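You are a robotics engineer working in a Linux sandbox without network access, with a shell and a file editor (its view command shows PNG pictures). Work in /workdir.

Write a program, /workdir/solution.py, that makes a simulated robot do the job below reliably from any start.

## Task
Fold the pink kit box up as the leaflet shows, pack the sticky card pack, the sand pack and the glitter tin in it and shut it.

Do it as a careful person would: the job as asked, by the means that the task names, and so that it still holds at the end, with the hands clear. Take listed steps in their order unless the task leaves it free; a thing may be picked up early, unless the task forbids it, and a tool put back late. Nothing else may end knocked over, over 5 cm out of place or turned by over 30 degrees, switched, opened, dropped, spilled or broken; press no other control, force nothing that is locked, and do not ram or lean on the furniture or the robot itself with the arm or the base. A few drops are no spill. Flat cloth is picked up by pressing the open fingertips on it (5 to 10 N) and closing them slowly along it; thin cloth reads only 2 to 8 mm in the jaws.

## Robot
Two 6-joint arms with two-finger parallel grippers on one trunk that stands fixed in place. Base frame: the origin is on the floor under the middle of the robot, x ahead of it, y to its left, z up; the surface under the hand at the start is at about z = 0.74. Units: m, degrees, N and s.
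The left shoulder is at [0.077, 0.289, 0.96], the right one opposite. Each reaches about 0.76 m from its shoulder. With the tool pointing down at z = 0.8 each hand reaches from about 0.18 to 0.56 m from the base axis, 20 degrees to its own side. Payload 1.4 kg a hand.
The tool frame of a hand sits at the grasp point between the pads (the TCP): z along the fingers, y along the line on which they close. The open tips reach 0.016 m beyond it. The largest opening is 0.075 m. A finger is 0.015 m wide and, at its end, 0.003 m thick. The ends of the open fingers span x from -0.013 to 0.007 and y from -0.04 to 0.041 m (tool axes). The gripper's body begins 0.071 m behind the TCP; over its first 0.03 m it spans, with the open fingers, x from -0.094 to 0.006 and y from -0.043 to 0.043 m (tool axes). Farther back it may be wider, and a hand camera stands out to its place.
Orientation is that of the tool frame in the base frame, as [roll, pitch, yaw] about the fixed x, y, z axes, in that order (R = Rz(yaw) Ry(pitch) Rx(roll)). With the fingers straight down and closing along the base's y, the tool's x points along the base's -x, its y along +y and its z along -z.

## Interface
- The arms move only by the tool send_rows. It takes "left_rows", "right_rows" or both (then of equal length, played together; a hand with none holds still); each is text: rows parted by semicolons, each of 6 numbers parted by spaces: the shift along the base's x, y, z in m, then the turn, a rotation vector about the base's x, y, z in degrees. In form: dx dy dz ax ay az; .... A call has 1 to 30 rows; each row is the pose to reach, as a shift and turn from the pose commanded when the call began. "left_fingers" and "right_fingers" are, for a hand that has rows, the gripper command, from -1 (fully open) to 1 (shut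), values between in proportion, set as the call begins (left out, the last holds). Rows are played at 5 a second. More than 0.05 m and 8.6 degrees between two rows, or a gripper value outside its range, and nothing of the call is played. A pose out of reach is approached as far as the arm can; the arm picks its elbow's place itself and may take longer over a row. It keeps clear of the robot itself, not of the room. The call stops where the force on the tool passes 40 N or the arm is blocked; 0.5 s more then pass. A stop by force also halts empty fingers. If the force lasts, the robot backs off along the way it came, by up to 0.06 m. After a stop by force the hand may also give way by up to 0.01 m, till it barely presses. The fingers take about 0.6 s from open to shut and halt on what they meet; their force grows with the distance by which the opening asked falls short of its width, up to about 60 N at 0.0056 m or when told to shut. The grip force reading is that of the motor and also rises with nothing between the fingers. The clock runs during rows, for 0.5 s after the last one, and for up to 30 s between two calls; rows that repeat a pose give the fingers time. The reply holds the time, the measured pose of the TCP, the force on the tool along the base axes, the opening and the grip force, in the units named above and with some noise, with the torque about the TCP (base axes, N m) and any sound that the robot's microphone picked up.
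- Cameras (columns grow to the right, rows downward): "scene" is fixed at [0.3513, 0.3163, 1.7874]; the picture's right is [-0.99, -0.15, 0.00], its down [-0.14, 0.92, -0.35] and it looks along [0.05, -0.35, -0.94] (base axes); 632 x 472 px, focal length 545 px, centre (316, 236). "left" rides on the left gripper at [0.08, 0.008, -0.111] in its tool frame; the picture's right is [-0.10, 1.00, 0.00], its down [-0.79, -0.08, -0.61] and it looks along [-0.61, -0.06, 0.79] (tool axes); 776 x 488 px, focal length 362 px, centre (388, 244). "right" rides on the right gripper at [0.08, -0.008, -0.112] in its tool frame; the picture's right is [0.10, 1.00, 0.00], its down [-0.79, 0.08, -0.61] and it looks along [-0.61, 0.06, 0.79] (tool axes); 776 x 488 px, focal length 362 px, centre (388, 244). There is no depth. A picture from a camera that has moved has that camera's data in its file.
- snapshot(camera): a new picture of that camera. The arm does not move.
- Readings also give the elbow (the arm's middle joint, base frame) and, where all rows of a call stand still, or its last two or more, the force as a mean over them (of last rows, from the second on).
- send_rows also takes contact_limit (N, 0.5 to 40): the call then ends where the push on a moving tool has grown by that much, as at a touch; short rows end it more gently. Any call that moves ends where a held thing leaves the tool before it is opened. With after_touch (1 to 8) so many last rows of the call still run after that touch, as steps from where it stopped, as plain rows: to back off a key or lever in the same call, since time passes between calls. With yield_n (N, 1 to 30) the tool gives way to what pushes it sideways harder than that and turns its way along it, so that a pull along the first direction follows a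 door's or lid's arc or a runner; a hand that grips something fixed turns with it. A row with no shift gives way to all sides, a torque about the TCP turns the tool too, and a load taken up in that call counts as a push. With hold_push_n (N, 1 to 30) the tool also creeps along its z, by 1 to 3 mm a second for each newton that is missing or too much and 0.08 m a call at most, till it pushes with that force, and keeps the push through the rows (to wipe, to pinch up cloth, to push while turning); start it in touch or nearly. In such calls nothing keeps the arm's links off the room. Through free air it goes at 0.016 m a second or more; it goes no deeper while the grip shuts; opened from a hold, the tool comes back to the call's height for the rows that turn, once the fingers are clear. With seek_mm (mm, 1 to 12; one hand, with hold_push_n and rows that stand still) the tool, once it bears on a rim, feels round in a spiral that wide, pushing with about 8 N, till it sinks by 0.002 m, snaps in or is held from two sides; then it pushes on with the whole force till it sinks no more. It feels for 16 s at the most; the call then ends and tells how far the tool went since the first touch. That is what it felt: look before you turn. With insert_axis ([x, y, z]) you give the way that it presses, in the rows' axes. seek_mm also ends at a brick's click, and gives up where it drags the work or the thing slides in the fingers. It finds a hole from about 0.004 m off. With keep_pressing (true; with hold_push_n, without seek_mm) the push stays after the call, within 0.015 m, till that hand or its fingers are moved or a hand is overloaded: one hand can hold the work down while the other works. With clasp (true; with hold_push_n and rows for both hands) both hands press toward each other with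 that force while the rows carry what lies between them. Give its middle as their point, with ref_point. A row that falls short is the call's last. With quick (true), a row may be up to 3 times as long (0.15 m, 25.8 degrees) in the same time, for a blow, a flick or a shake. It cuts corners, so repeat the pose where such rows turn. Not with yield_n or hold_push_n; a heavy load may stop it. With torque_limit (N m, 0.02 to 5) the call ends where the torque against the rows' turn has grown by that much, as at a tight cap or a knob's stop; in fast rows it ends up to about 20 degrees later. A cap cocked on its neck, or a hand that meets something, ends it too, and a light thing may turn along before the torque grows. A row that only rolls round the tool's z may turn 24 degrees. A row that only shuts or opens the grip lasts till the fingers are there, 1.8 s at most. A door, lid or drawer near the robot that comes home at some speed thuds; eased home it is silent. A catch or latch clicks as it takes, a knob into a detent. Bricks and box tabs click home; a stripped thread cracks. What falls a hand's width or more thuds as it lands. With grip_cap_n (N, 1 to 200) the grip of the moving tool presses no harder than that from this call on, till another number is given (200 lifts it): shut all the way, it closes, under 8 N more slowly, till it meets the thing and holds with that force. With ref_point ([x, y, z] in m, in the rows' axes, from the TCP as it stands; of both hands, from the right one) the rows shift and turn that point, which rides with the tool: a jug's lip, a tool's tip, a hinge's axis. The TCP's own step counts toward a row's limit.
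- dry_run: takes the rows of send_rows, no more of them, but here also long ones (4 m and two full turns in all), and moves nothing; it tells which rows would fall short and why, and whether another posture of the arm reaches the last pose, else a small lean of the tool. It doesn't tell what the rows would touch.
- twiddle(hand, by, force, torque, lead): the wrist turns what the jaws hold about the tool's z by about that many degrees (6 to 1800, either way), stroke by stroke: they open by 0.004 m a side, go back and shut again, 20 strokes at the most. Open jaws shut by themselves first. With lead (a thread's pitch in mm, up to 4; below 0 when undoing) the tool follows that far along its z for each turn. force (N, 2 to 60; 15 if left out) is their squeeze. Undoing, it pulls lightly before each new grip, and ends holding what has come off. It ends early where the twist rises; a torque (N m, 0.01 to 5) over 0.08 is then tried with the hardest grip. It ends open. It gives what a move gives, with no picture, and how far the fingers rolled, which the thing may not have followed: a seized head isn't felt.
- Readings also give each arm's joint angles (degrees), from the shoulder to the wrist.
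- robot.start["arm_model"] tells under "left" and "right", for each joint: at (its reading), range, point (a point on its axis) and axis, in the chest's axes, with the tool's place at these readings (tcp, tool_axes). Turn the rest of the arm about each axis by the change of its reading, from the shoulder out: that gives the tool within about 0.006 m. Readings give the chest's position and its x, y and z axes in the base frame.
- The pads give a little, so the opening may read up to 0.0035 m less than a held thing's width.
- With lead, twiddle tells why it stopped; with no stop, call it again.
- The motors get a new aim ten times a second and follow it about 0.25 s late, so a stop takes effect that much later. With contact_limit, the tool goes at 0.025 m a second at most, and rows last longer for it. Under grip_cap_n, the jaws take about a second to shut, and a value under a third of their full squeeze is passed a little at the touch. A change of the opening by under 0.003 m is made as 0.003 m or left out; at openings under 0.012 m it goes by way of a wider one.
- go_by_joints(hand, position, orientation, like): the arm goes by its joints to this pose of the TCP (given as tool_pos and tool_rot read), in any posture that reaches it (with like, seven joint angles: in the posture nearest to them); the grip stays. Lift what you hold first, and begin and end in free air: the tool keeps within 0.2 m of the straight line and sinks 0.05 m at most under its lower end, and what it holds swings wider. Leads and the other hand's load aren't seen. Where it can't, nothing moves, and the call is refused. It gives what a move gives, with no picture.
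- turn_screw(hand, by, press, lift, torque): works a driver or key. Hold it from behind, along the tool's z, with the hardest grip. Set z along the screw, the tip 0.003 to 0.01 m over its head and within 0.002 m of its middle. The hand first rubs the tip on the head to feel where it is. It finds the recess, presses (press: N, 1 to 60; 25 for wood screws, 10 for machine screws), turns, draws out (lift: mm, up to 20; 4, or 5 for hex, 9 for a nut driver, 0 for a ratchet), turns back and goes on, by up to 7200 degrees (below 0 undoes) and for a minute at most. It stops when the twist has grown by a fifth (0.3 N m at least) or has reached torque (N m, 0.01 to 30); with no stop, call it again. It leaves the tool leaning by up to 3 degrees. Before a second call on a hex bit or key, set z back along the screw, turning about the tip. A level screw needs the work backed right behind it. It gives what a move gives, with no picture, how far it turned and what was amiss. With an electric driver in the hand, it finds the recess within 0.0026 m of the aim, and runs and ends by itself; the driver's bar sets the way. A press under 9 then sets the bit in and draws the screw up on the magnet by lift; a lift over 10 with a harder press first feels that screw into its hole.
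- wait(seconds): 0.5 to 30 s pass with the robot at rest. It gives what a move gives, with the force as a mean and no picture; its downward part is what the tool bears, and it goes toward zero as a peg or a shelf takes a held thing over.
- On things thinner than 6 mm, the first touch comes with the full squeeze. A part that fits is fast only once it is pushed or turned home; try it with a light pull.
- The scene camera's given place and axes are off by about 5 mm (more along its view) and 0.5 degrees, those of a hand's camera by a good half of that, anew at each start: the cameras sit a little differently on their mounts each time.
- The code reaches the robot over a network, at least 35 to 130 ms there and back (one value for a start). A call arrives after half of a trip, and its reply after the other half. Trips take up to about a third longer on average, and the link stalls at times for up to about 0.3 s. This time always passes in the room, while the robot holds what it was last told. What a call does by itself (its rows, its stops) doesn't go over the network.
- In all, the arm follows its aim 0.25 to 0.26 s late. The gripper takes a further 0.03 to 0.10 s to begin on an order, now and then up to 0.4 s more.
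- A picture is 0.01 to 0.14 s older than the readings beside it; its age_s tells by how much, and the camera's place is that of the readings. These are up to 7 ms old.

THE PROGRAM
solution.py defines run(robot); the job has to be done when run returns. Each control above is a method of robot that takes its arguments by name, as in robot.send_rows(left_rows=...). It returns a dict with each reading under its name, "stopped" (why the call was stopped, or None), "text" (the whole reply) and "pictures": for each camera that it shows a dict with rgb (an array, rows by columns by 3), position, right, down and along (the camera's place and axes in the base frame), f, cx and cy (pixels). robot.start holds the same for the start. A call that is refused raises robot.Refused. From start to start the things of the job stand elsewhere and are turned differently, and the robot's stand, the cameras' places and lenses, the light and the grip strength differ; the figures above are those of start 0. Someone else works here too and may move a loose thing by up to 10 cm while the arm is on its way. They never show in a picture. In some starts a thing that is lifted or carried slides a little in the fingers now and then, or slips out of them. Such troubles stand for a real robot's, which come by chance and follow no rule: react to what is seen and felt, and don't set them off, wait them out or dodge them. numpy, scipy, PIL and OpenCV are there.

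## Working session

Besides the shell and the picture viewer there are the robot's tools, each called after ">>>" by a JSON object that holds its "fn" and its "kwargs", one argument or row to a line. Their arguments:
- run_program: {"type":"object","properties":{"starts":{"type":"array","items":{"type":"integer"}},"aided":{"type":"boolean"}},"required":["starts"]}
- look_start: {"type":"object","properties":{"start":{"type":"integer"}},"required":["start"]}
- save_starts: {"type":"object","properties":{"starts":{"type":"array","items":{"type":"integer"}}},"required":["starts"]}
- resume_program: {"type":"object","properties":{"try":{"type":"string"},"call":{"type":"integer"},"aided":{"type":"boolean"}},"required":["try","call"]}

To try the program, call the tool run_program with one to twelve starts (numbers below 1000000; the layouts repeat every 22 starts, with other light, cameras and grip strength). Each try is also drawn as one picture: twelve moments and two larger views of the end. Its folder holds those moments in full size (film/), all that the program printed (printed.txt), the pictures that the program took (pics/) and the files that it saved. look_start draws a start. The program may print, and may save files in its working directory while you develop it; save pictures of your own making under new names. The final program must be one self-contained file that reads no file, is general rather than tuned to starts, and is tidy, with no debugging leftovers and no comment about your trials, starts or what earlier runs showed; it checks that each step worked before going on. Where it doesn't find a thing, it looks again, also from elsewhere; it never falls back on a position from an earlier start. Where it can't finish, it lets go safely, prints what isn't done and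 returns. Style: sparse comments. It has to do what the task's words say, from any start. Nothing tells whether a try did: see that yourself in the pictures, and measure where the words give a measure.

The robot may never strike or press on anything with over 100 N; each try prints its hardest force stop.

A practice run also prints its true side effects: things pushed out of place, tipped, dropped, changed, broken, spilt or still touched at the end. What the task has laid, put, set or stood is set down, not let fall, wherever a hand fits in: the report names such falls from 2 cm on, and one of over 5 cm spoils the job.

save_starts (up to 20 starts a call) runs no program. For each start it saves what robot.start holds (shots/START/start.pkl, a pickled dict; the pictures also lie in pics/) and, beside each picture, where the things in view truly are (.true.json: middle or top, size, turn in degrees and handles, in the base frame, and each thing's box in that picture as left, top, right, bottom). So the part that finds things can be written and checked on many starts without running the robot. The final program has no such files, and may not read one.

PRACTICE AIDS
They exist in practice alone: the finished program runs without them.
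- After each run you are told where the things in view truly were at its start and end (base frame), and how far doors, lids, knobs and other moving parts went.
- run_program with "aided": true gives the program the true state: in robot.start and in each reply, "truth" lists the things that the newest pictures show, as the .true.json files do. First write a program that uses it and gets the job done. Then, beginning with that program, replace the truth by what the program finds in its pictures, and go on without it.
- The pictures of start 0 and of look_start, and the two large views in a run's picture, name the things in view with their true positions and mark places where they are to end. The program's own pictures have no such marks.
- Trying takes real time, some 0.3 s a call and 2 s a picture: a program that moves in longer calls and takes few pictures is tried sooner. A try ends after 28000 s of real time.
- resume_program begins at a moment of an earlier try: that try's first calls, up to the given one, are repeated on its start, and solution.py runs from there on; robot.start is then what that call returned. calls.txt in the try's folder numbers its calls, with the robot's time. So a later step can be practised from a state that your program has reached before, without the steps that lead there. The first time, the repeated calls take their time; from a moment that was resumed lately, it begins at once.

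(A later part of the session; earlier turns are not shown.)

```bash
cd /workdir; cat src/b_box.py src/c_eye.py src/d_poses.py
```

```text
# The blank, in mm: x across, y from the front wall to the lid, z from the middle of the card.
CARD = 2.4
NAME = {-1: 'left ', 1: 'right '}


def mirrored(half):
    return half + [(-x, y) for x, y in half[::-1]]


def blank():
    """For each panel: its parent, a point on its crease, the way that it extends, and its outline."""
    panels = {
        'base': (None, (0, 0), (0, 1), mirrored([(76.5, -69), (76.5, 69)])),
        'front wall': ('base', (0, -69), (0, -1), mirrored([(77.5, -114), (77.5, -69)])),
        'wall top': ('front wall', (0, -114), (0, -1), mirrored([(73.5, -121), (73.5, -114)])),
        'inner wall': ('wall top', (0, -121), (0, -1),
                       mirrored([(22, -163.4), (25, -166.4), (57, -166.4), (60, -163.4), (70.6, -163.4), (73.5, -121)])),
        'back wall': ('base', (0, 69), (0, 1), mirrored([(76.5, 69), (76.5, 114)])),
        'lid': ('back wall', (0, 114), (0, 1), mirrored([(72.2, 114), (72.2, 242)])),
        'lid flap': ('lid', (0, 242), (0, 1), mirrored([(66.8, 242), (55.4, 277.8)]))}
    for s, name in NAME.items():
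        for panel, parent, crease, way, outline in (
                ('side', 'base', (76.5, 0), (1, 0), [(76.5, -66), (121.1, -66), (121.1, 66), (76.5, 66)]),
                ('front ear', name + 'side', (100, -66), (0, -1),
                 [(79.5, -66), (79.5, -124.1), (109.2, -124.1), (119.3, -103.8), (119.3, -66)]),
                ('back ear', name + 'side', (100, 66), (0, 1),
                 [(119.3, 66), (119.3, 97.8), (109.2, 117.6), (79.5, 117.6), (79.5, 66)]),
                ('lid wing', 'lid', (72.2, 178), (1, 0),
                 [(72.2, 119), (78, 120.6), (85.8, 125.3), (93.8, 134.1), (101.7, 146.2), (108.7, 160.3),
                  (108.7, 220.3), (72.2, 234.5)])):
            panels[name + panel] = (parent, (s * crease[0], crease[1]), (s * way[0], way[1]),
                                    [(s * x, y) for x, y in outline[::s]])
    return {name: (parent, np.r_[crease, 0.], np.r_[way, 0.], np.c_[outline, np.zeros(len(outline))])
            for name, (parent, crease, way, outline) in panels.items()}


PANELS = blank()
INDEX = {name: k for k, name in enumerate(PANELS)}
CREASES = list(PANELS)[1:]


def lineage(panel):
    return [] if panel is None else lineage(PANELS[panel][0]) + [panel]


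def bounds():
    """Each panel's convex hull, as lines."""
    lines = np.tile([0, 0, -1e3], (len(PANELS), 10, 1))
    for k, (_, _, _, outline) in enumerate(PANELS.values()):
        corners = cv2.convexHull(outline[:, :2].astype('f4'))[:, 0]
        out = unit((np.roll(corners, -1, 0) - corners)[:, ::-1] * [1, -1])
        lines[k, :len(out)] = np.c_[out, -dot(out, corners)]
    return lines


def rim_points():
    """Points along the panels' rims: the panel, the point, the way out, and whether the card is cut there."""
    rows = []
    for name, (_, _, _, outline) in PANELS.items():
        creases = [panel[1:3] for other, panel in PANELS.items() if panel[0] and name in (other, panel[0])]
        for a, b in zip(outline, np.roll(outline, -1, 0)):
            count = int((norm(b - a) - 2) / 5)
            for p in a + (b - a) * (np.arange(count)[:, None] + .5) / max(count, 1):
                cut = all(abs(dot(p - crease, way)) > .1 for crease, way in creases)
                rows.append((INDEX[name], p / 1000, np.cross(unit(b - a), UP), cut))
    return [np.array(column) for column in zip(*rows)]


BOUNDS = bounds()
RIM_PANEL, RIM_POINT, RIM_OUT, RIM_CUT = rim_points()
MOVES = np.array([[crease in lineage(panel) for crease in CREASES] for panel in PANELS])


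class Box:
    """The pose of the box and the angles of its creases."""

    def __init__(self, centre, R, angles=None):
        self.centre, self.R = np.array(centre, float), R
        self.angles = dict(dict.fromkeys(CREASES, 0.), **(angles or {}))

    @staticmethod
    def lying(x, y, yaw, angles=None):
        return Box([x, y, TABLE + CARD / 2000], rot_z(yaw), angles)

    def yaw(self):
        return atan2(self.R[1, 0], self.R[0, 0])

    def level(self):
        return Box.lying(*self.centre[:2], self.yaw(), self.angles)

    def bent(self, angles):
        return Box(self.centre, self.R, dict(self.angles, **angles))

    def tipped(self, panel, angle):
        """The box turned up about the crease of a panel that stays where it is."""
        crease, way = PANELS[panel][1:3]
        R = self.R @ turn(np.cross(UP, way) * angle)
        return Box(self.centre + (self.R - R) @ crease / 1000, R, self.angles).bent({panel: self.angles[panel] + angle})

    def folded(self, panel, p, R):
        crease, way = PANELS[panel][1:3]
        axes = R @ turn(np.array([way[1], -way[0], 0]) * self.angles[panel])
        return p + (R - axes) @ crease / 1000, axes

    def place(self, panel):
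        return (self.centre, self.R) if panel == 'base' else self.folded(panel, *self.place(PANELS[panel][0]))

    def places(self):
        places = {'base': (self.centre, self.R)}
        for panel in CREASES:
            places[panel] = self.folded(panel, *places[PANELS[panel][0]])
        return [np.array(column) for column in zip(*places.values())]

    def at(self, point, panel='base'):
        p, R = self.place(panel)
        return p + np.asarray(point, float) @ R.T / 1000

    def local(self, p):
        return (p - self.centre) @ self.R * 1000

    def outlines(self):
        return [p + panel[3] @ R.T / 1000 for p, R, panel in zip(*self.places(), PANELS.values())]

    def aim(self, point, axes, panel='base', force=ZERO, tip=TIP):
        return Aim(self.at(point, panel), self.place(panel)[1] @ axes, self.R @ np.array(force, float), tip)

    def distance(self, points):
        p, R = self.places()
        local = (points - p[:, None]) @ R * 1000
        beside = np.max(local[..., :2] @ BOUNDS[..., :2].transpose(0, 2, 1) + BOUNDS[:, None, :, 2], -1)
        return np.min(np.hypot(beside.clip(0), local[..., 2]), 0) / 1000

    def hit(self, origin, rays):
        """How far along each ray it meets each panel."""
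        p, R = self.places()
        start, way = (origin - p)[:, None] @ R, rays @ R
        t = -start[..., 2] / (way[..., 2] + 1e-12)
        at = (start + t[..., None] * way)[..., :2] * 1000
        inside = np.max(at @ BOUNDS[..., :2].transpose(0, 2, 1) + BOUNDS[:, None, :, 2], -1) < 0
        return np.where(inside & (t > 0), t, np.inf)


PINK = .112
# The items: length, width, height, the height of their coloured side, and their print as colour patches.
SAND, CARDS, TIN = 'sand pack', 'sticky card pack', 'glitter tin'
ITEMS = {
    SAND: ((88, 40, 18), 18, (-.17, .3), [(0, 0, 88, 40, (0, .03))] + [
        (x, -7, 11.5, 20, tint) for x, tint in zip(np.linspace(-34, 34, 6), (
            (.36, -.06), (.05, -.3), (-.3, -.1), (-.12, .27), (.14, .08), (.2, -.2)))]),
    CARDS: ((76, 52, 16), 16, (0, -.22), [(0, 0, 76, 52, (0, -.22))]),
    TIN: ((37, 37, 19), 5, (-.33, -.17), [(0, 0, 37, 37, (-.33, -.17))])}


class View:
    """A picture with its camera's pose, balanced on the table's colour, and with the robot masked out."""

    def __init__(self, picture, position, axes, robot, radii, balance=None):
        self.f, self.middle = picture['f'], np.array([picture['cx'], picture['cy']]) - .5
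        self.position, self.axes = position, axes
        rgb = cv2.GaussianBlur(np.asarray(picture['rgb'], 'f4'), (0, 0), .6) + 6
        self.light = rgb.sum(-1)
        self.free = np.ones(self.light.shape, 'f4')
        for at, depth, r in zip(*self.project(robot), radii):
            if depth > r and norm(at) < 5000:
                stretch = np.hypot(1, min(norm(at - self.middle) / self.f, 1.3))
                cv2.circle(self.free, tuple(int(v) for v in at), int(self.f * (r + .002) * stretch / depth + 3), 0, -1)
        self.balance = self.table_colour(rgb) if balance is None else balance
        rgb = rgb / self.balance.astype('f4')
        rgb /= rgb.sum(-1, keepdims=True) + .12
        self.pink = rgb @ np.array([1, -1.6, .6], 'f4') / PINK
        self.tint = rgb @ np.array([[1, -.5], [-1, -.5], [0, 1]], 'f4')

    def table_colour(self, rgb):
        spots = self.project(np.array(list(product(np.linspace(.27, .68, 60), np.linspace(-.4, .4, 90), [TABLE]))))[0]
        colours = self.read(rgb, spots[None])[0][self.read(self.free, spots[None])[0] > .99]
        if len(colours) < 50:
            return np.array([170., 160, 145])
        pink = colours @ [1, -1.6, .6] / colours.sum(1)
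        return np.median(colours[pink <= np.percentile(pink, 10) + .04], 0)

    def project(self, points):
        q = (points - self.position) @ self.axes
        return q[..., :2] / np.maximum(q[..., 2:], 1e-3) * self.f + self.middle, q[..., 2]

    def rays(self, pixels):
        return np.c_[(pixels - self.middle) / self.f, np.ones(len(pixels))] @ self.axes.T

    @staticmethod
    def read(image, pixels):
        return cv2.remap(image, pixels.clip(-9, 9999).astype('f4'), None, cv2.INTER_LINEAR)

    def from_above(self, image, centre, half, pitch, z):
        """The image as it lies on a level plane, with rows along y and columns along x."""
        x, y = np.meshgrid(*[centre[k] + np.arange(-int(half[k] / pitch), int(half[k] / pitch) + 1) * pitch for k in (0, 1)])
        pixels = self.project(np.dstack([x, y, np.full(x.shape, z)]))[0]
        free = self.read(self.free, pixels)
        return self.read(image, pixels) * (free if image.ndim == 2 else free[..., None]), np.dstack([x, y])

    def shadow(self, points, z):
        """Where points are seen on a level plane."""
        return (self.position + (points - self.position) * ((z - self.position[2]) / np.minimum(
            points[:, 2] - self.position[2], -.02))[:, None])[:, :2]


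def paint(canvas, points, value):
    corners = np.round((points + canvas.shape[0] // 2) * 16).astype('i4')
    cv2.fillConvexPoly(canvas, cv2.convexHull(corners), value, shift=4)


def best_match(image, grid, templates, method):
    """The best score, place and key among the templates."""
    found = []
    for key, template in templates:
        h = template.shape[0] // 2
        scores = cv2.matchTemplate(cv2.copyMakeBorder(image, h, h, h, h, cv2.BORDER_CONSTANT), template, method)
        k = np.unravel_index(np.argmax(scores), scores.shape)
        found.append((scores[k], grid[k], key))
    return max(found, key=lambda match: match[0])


def search_box(view, box, reach, yaws):
    """Finds the box's pose by its pink shape."""
    pitch = .003
    image, grid = view.from_above(np.clip(2.5 * view.pink - 1, -1, 1), box.centre, (reach + .3, reach + .3), pitch, TABLE)

    def template(yaw):
        canvas = np.zeros((241, 241), 'f4')
        for outline in Box.lying(*box.centre[:2], yaw, box.angles).outlines():
            paint(canvas, (view.shadow(outline, TABLE) - box.centre[:2]) / pitch, 1)
        return canvas
    _, at, yaw = best_match(image, grid, [(yaw, template(yaw)) for yaw in yaws], cv2.TM_CCORR)
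    return Box.lying(*at, yaw, box.angles)


def footprint(name, x, y, yaw):
    length, width, _ = ITEMS[name][0]
    return patch_outline(name, 0, 0, length, width) @ rot_z(yaw).T / 1000 + [x, y, TABLE]


def patch_outline(name, x, y, length, width):
    if name == TIN:
        return np.array([(cos(a), sin(a), 0) for a in range(0, 360, 15)]) * length / 2
    return np.array([(x + a * length / 2, y + b * width / 2, 0) for a, b in ((1, 1), (-1, 1), (-1, -1), (1, -1))])


def search_item(view, name, centre, reach, floor=TABLE):
    """Finds an item by its colours; gives x, y and yaw, or None."""
    (length, width, height), skirt, side_tint, patches = ITEMS[name]
    z = floor + height / 1000
    tint = view.tint * (view.pink < .5)[..., None] if floor > TABLE and name != SAND else view.tint
    yaws = [0] if name == TIN else np.arange(0, 360 if name == SAND else 180, 10)

    def template(yaw, pitch):
        canvas = np.zeros((2 * int((np.hypot(length, width) / 2000 + .015) / pitch * 1.0) + 1,) * 2 + (2,), 'f4')
        fine = cv2.resize(canvas, None, fx=3, fy=3)
        top = footprint(name, *centre, yaw) + UP * (z - TABLE)
        paint(fine, (view.shadow(np.vstack([top, top - UP * skirt / 1000]), z) - centre) / pitch * 3, side_tint)
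        for *patch, colour in patches:
            paint(fine, (patch_outline(name, *patch) @ rot_z(yaw).T)[:, :2] / 1000 / pitch * 3, colour)
        return cv2.resize(fine, canvas.shape[:2], interpolation=cv2.INTER_AREA)
    for pitch in (.002, .001, .0006):
        image, grid = view.from_above(tint, centre, np.add(reach, (.06, .06)), pitch, z)
        templates = {yaw: template(yaw, pitch) for yaw in yaws}
        _, centre, yaw = best_match(image, grid, templates.items(), cv2.TM_CCORR)
        reach, yaws = .008, [0] if name == TIN else yaw + np.linspace(-1, 1, 9) * pitch * 4000
    model = templates[yaw]
    half = (model.shape[0] // 2 + .5) * pitch
    inside = norm(model) > .01
    seen, model = view.from_above(tint, centre, (half, half), pitch, z)[0][inside], model[inside]
    strength, likeness = np.sum(seen * model) / np.sum(model ** 2), np.sum(unit(seen.ravel()) * unit(model.ravel()))
    return (*centre, yaw) if strength > .33 and likeness > .72 else None


class Rims:
    """The rims of the panels that a view should show, where pink ends or a cut edge crosses it."""

    def __init__(self, box, view, chosen=slice(None)):
        p, R = box.places()
        panel, cut = RIM_PANEL[chosen], RIM_CUT[chosen]
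        point = p[panel] + (R[panel] @ RIM_POINT[chosen, :, None])[..., 0]
        out, up = (R[panel] @ RIM_OUT[chosen, :, None])[..., 0], R[panel][..., 2]
        pixel, depth = view.project(point)
        along, outwards, upwards = (view.project(point + v * .0012)[0] - pixel for v in (np.cross(up, out), out, up))
        normal = unit(along)[:, ::-1] * [1, -1]
        normal *= np.where(dot(outwards, normal) < 0, -1, 1)[:, None]
        half = abs(dot(upwards, normal))
        band = cut & (dot(view.position - point, out) > 0)
        inner = np.where(band, -half, half)
        probes = np.vstack([pixel + normal * s[:, None] for s in (inner.clip(max=0) - 2, half + 2.5, 0 * half)])
        before, beyond, through = np.split(box.hit(view.position, view.rays(probes)), 3, 1)
        before, beyond = np.isfinite(before).any(0), np.isfinite(beyond).any(0)
        through[panel, np.arange(len(panel))] = np.inf
        use = (depth > .04) & (through.min(0) > depth - .002) & (view.read(view.free, pixel[None])[0] > .99)
        use &= (before != beyond) | (before & band & (half > .45))
        use &= norm(along) > .3 * view.f * .0012 / depth.clip(.01)
        thin = before & beyond & (half < 1.2)
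        self.view = view
        self.panel, self.point, self.pixel, self.normal = panel[use], point[use], pixel[use], normal[use]
        self.drops, self.rises = before[use, None], beyond[use, None]
        self.inner, self.outer = np.where(thin, -1.2, inner)[use, None], np.where(thin, 1.2, half)[use, None]
        slope = np.c_[self.normal, -dot(self.normal, self.pixel - view.middle) / view.f]
        self.slope = slope @ view.axes.T * view.f / depth[use, None]

    def response(self, shifts):
        """How much each rim's pattern is seen at each shift across it."""
        if not len(self.pixel):
            return np.zeros((0, len(shifts)))

        def at(image, offset):
            return self.view.read(image, self.pixel[:, None] + self.normal[:, None] * (offset + shifts)[..., None])
        pink, free = self.view.pink, self.view.free
        drop = (at(pink, self.inner - 1.2) - at(pink, self.inner + 1.2)).clip(0, 1)
        rise = (at(pink, self.outer + 1.2) - at(pink, self.outer - 1.2)).clip(0, 1)
        both = np.sqrt(drop * rise) * 1.3
        seen = at(free, self.inner - 1.2) * at(free, self.outer + 1.2) > .99
        return np.where(self.drops & self.rises, both, np.where(self.drops, drop, rise)) * seen

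    def offsets(self, reach):
        shifts = np.arange(-np.ceil(reach.max(initial=3)) - 2, reach.max(initial=3) + 2.1, .5)
        response = self.response(shifts)
        k = np.argmax(response * np.exp(-.5 * (shifts / reach[:, None]) ** 4), 1)
        peak = response[np.arange(len(k)), k]
        weight = (response - .6 * peak[:, None]).clip(0) * (abs(shifts - shifts[k, None]) < 2.3)
        return weight @ shifts / (weight.sum(1) + 1e-9), (peak > .2) & (abs(shifts[k]) < reach * 1.3)

    def matched(self, within=1.5):
        return self.response(np.arange(-within, within + .1, .75)).max(1, initial=0) > .2

    def rates(self, box):
        """Pixels for each mm and degree of the box, of its creases and of the camera."""
        def turning(centre):
            return np.cross(self.point - centre, self.slope) * np.pi / 180
        p, R = box.places()
        creases = [turning(p[k] + R[k] @ crease / 1000) @ R[k] @ np.cross(way, UP)
                   for k, (_, crease, way, _) in enumerate(PANELS.values()) if k]
        return (np.c_[self.slope / 1000, turning(box.centre), np.transpose(creases) * MOVES[self.panel]],
                -np.c_[self.slope / 1000, turning(self.view.position)])


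def fit_box(guess, views, box_sd, view_sd, rounds=8):
    """Fits the box and the cameras to the rims in the views; gives the box, the changes and their information."""
    sd = np.concatenate([box_sd] + list(view_sd))
    poses = [(view.position, view.axes) for view in views]
    x, box, size = np.zeros(len(sd)), guess, len(box_sd)
    for k in range(rounds):
        rows, misses, weights = [], [], []
        for n, view in enumerate(views):
            rims = Rims(box, view)
            J = np.zeros((len(rims.pixel), len(sd)))
            J[:, :size], J[:, size + 6 * n:size + 6 * n + 6] = rims.rates(box)
            reach = np.maximum(np.minimum(2.2 * norm(J * sd), 45) * .62 ** k, 2.5)
            offset, found = rims.offsets(reach)
            rows, misses, weights = rows + [J[found]], misses + [offset[found]], weights + [reach[found]]
        J, miss, scale = np.vstack(rows), np.concatenate(misses), np.maximum(np.concatenate(weights) / 5, .7)
        step = np.zeros(len(sd))
        for loose in (4, 2, 1, 1):
            weight = 1 / (1 + ((miss - J @ step) / scale / loose) ** 2) / (2 * scale) ** 2
            information = J.T @ (J * weight[:, None])
            step = np.linalg.solve(information + np.diag(sd ** -2), J.T @ (weight * miss) - x / sd ** 2)
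        x += step
        box = Box(guess.centre + x[:3] / 1000, turn(x[3:6]) @ guess.R,
                  {name: guess.angles[name] + change for name, change in zip(CREASES, x[6:size])})
        for view, (position, axes), change in zip(views, poses, x[size:].reshape(-1, 6)):
            view.position, view.axes = position + change[:3] / 1000, turn(change[3:]) @ axes
    return box, x, information


def agreement(box, views):
    """For each panel, how many of its rim points the views should show, and how many they do."""
    shown, matched = np.zeros((2, len(PANELS)))
    for view in views:
        rims = Rims(box, view)
        shown += np.bincount(rims.panel, minlength=len(PANELS))
        matched += np.bincount(rims.panel, rims.matched(), len(PANELS))
    return shown, matched


def search_crease(box, views, crease, angles):
    chosen = MOVES[RIM_PANEL, CREASES.index(crease)]

    def score(angle):
        return sum(np.sum(Rims(box.bent({crease: angle}), view, chosen).matched(2.25) - .45) for view in views)
    return box.bent({crease: max(angles, key=score)})


def finger_tips(views, expected):
    """The pixels of the open fingers' tips, which stay dark in all the views."""
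    light = np.max([view.light for view in views], 0)
    tips = []
    for u, v in np.round(expected).astype(int):
        patch = cv2.resize(light[v - 30:v + 45, u - 35:u + 35], None, fx=4, fy=4, interpolation=cv2.INTER_CUBIC)
        dark = patch < (np.percentile(patch, 4) + np.percentile(patch[:140], 40)) / 2
        _, labels, stats, _ = cv2.connectedComponentsWithStats(dark.astype('u1'))
        rows, columns = np.nonzero(labels == 1 + np.argmax(stats[1:, 4]))
        end = rows < rows.min() + 24
        tips.append((np.array([columns[end].mean(), rows[end].mean()]) - 1.5) / 4 + [u - 35, v - 30])
    return np.array(tips)


def astride(box, panel, angle, camera, lean, along=0, out=22, force=ZERO):
    """The fingers on both faces of a panel; the camera is on that side along its crease, and leans to it."""
    _, crease, way, _ = PANELS[panel]
    line = abs(np.cross(UP, way))
    axes = frame(-way * cos(lean) - line * camera * sin(lean), line * camera)
    return box.bent({panel: angle}).aim(crease + way * out + line * along, axes, panel, force)


def over_side(s, camera, lean, tilt):
    """Tool axes that point down and, by the tilt, inwards over a side of the blank."""
    return frame(-(s * X * sin(tilt) + UP * cos(tilt)) * cos(lean) - Y * camera * sin(lean), Y * camera)


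def on_edge(box, s, camera, lean, point, tilt=8, force=ZERO):
    """The outer finger's lowest corner at a point."""
    axes = over_side(s, camera, lean, tilt)
    return box.aim(point, axes, force=force, tip=pad(axes[0, 1] * s, 75) + X * lean / 6000)


def swung(s, angle, radius):
    """A point of the blank when that side is lifted about the other side's crease."""
    return np.array([s * (radius * cos(angle) - 76.5), 0, radius * sin(angle)])


def lever_poses(box, s, camera, lean):
    side = NAME[s] + 'side'
    return [on_edge(box, s, camera, lean, swung(s, 0, 205)), on_edge(box, s, camera, lean, swung(s, 26, 197), 4),
            on_edge(box, s, camera, lean, swung(s, 1, 218), 40),
            astride(box.tipped(NAME[-s] + 'side', 33), side, 12, camera, lean), astride(box, side, 88, camera, lean)]


def leaning(hand, at, tilt, azimuth, roll):
    """Tool axes that lean from the vertical, with the azimuth and the roll reckoned from the way the arm points."""
    outwards = atan2(*(at - arm_base(hand))[1::-1])
    way = rot_z(outwards + azimuth) @ X
    return frame(way * sin(tilt) - UP * cos(tilt), rot_z(outwards + roll) @ -X)
```

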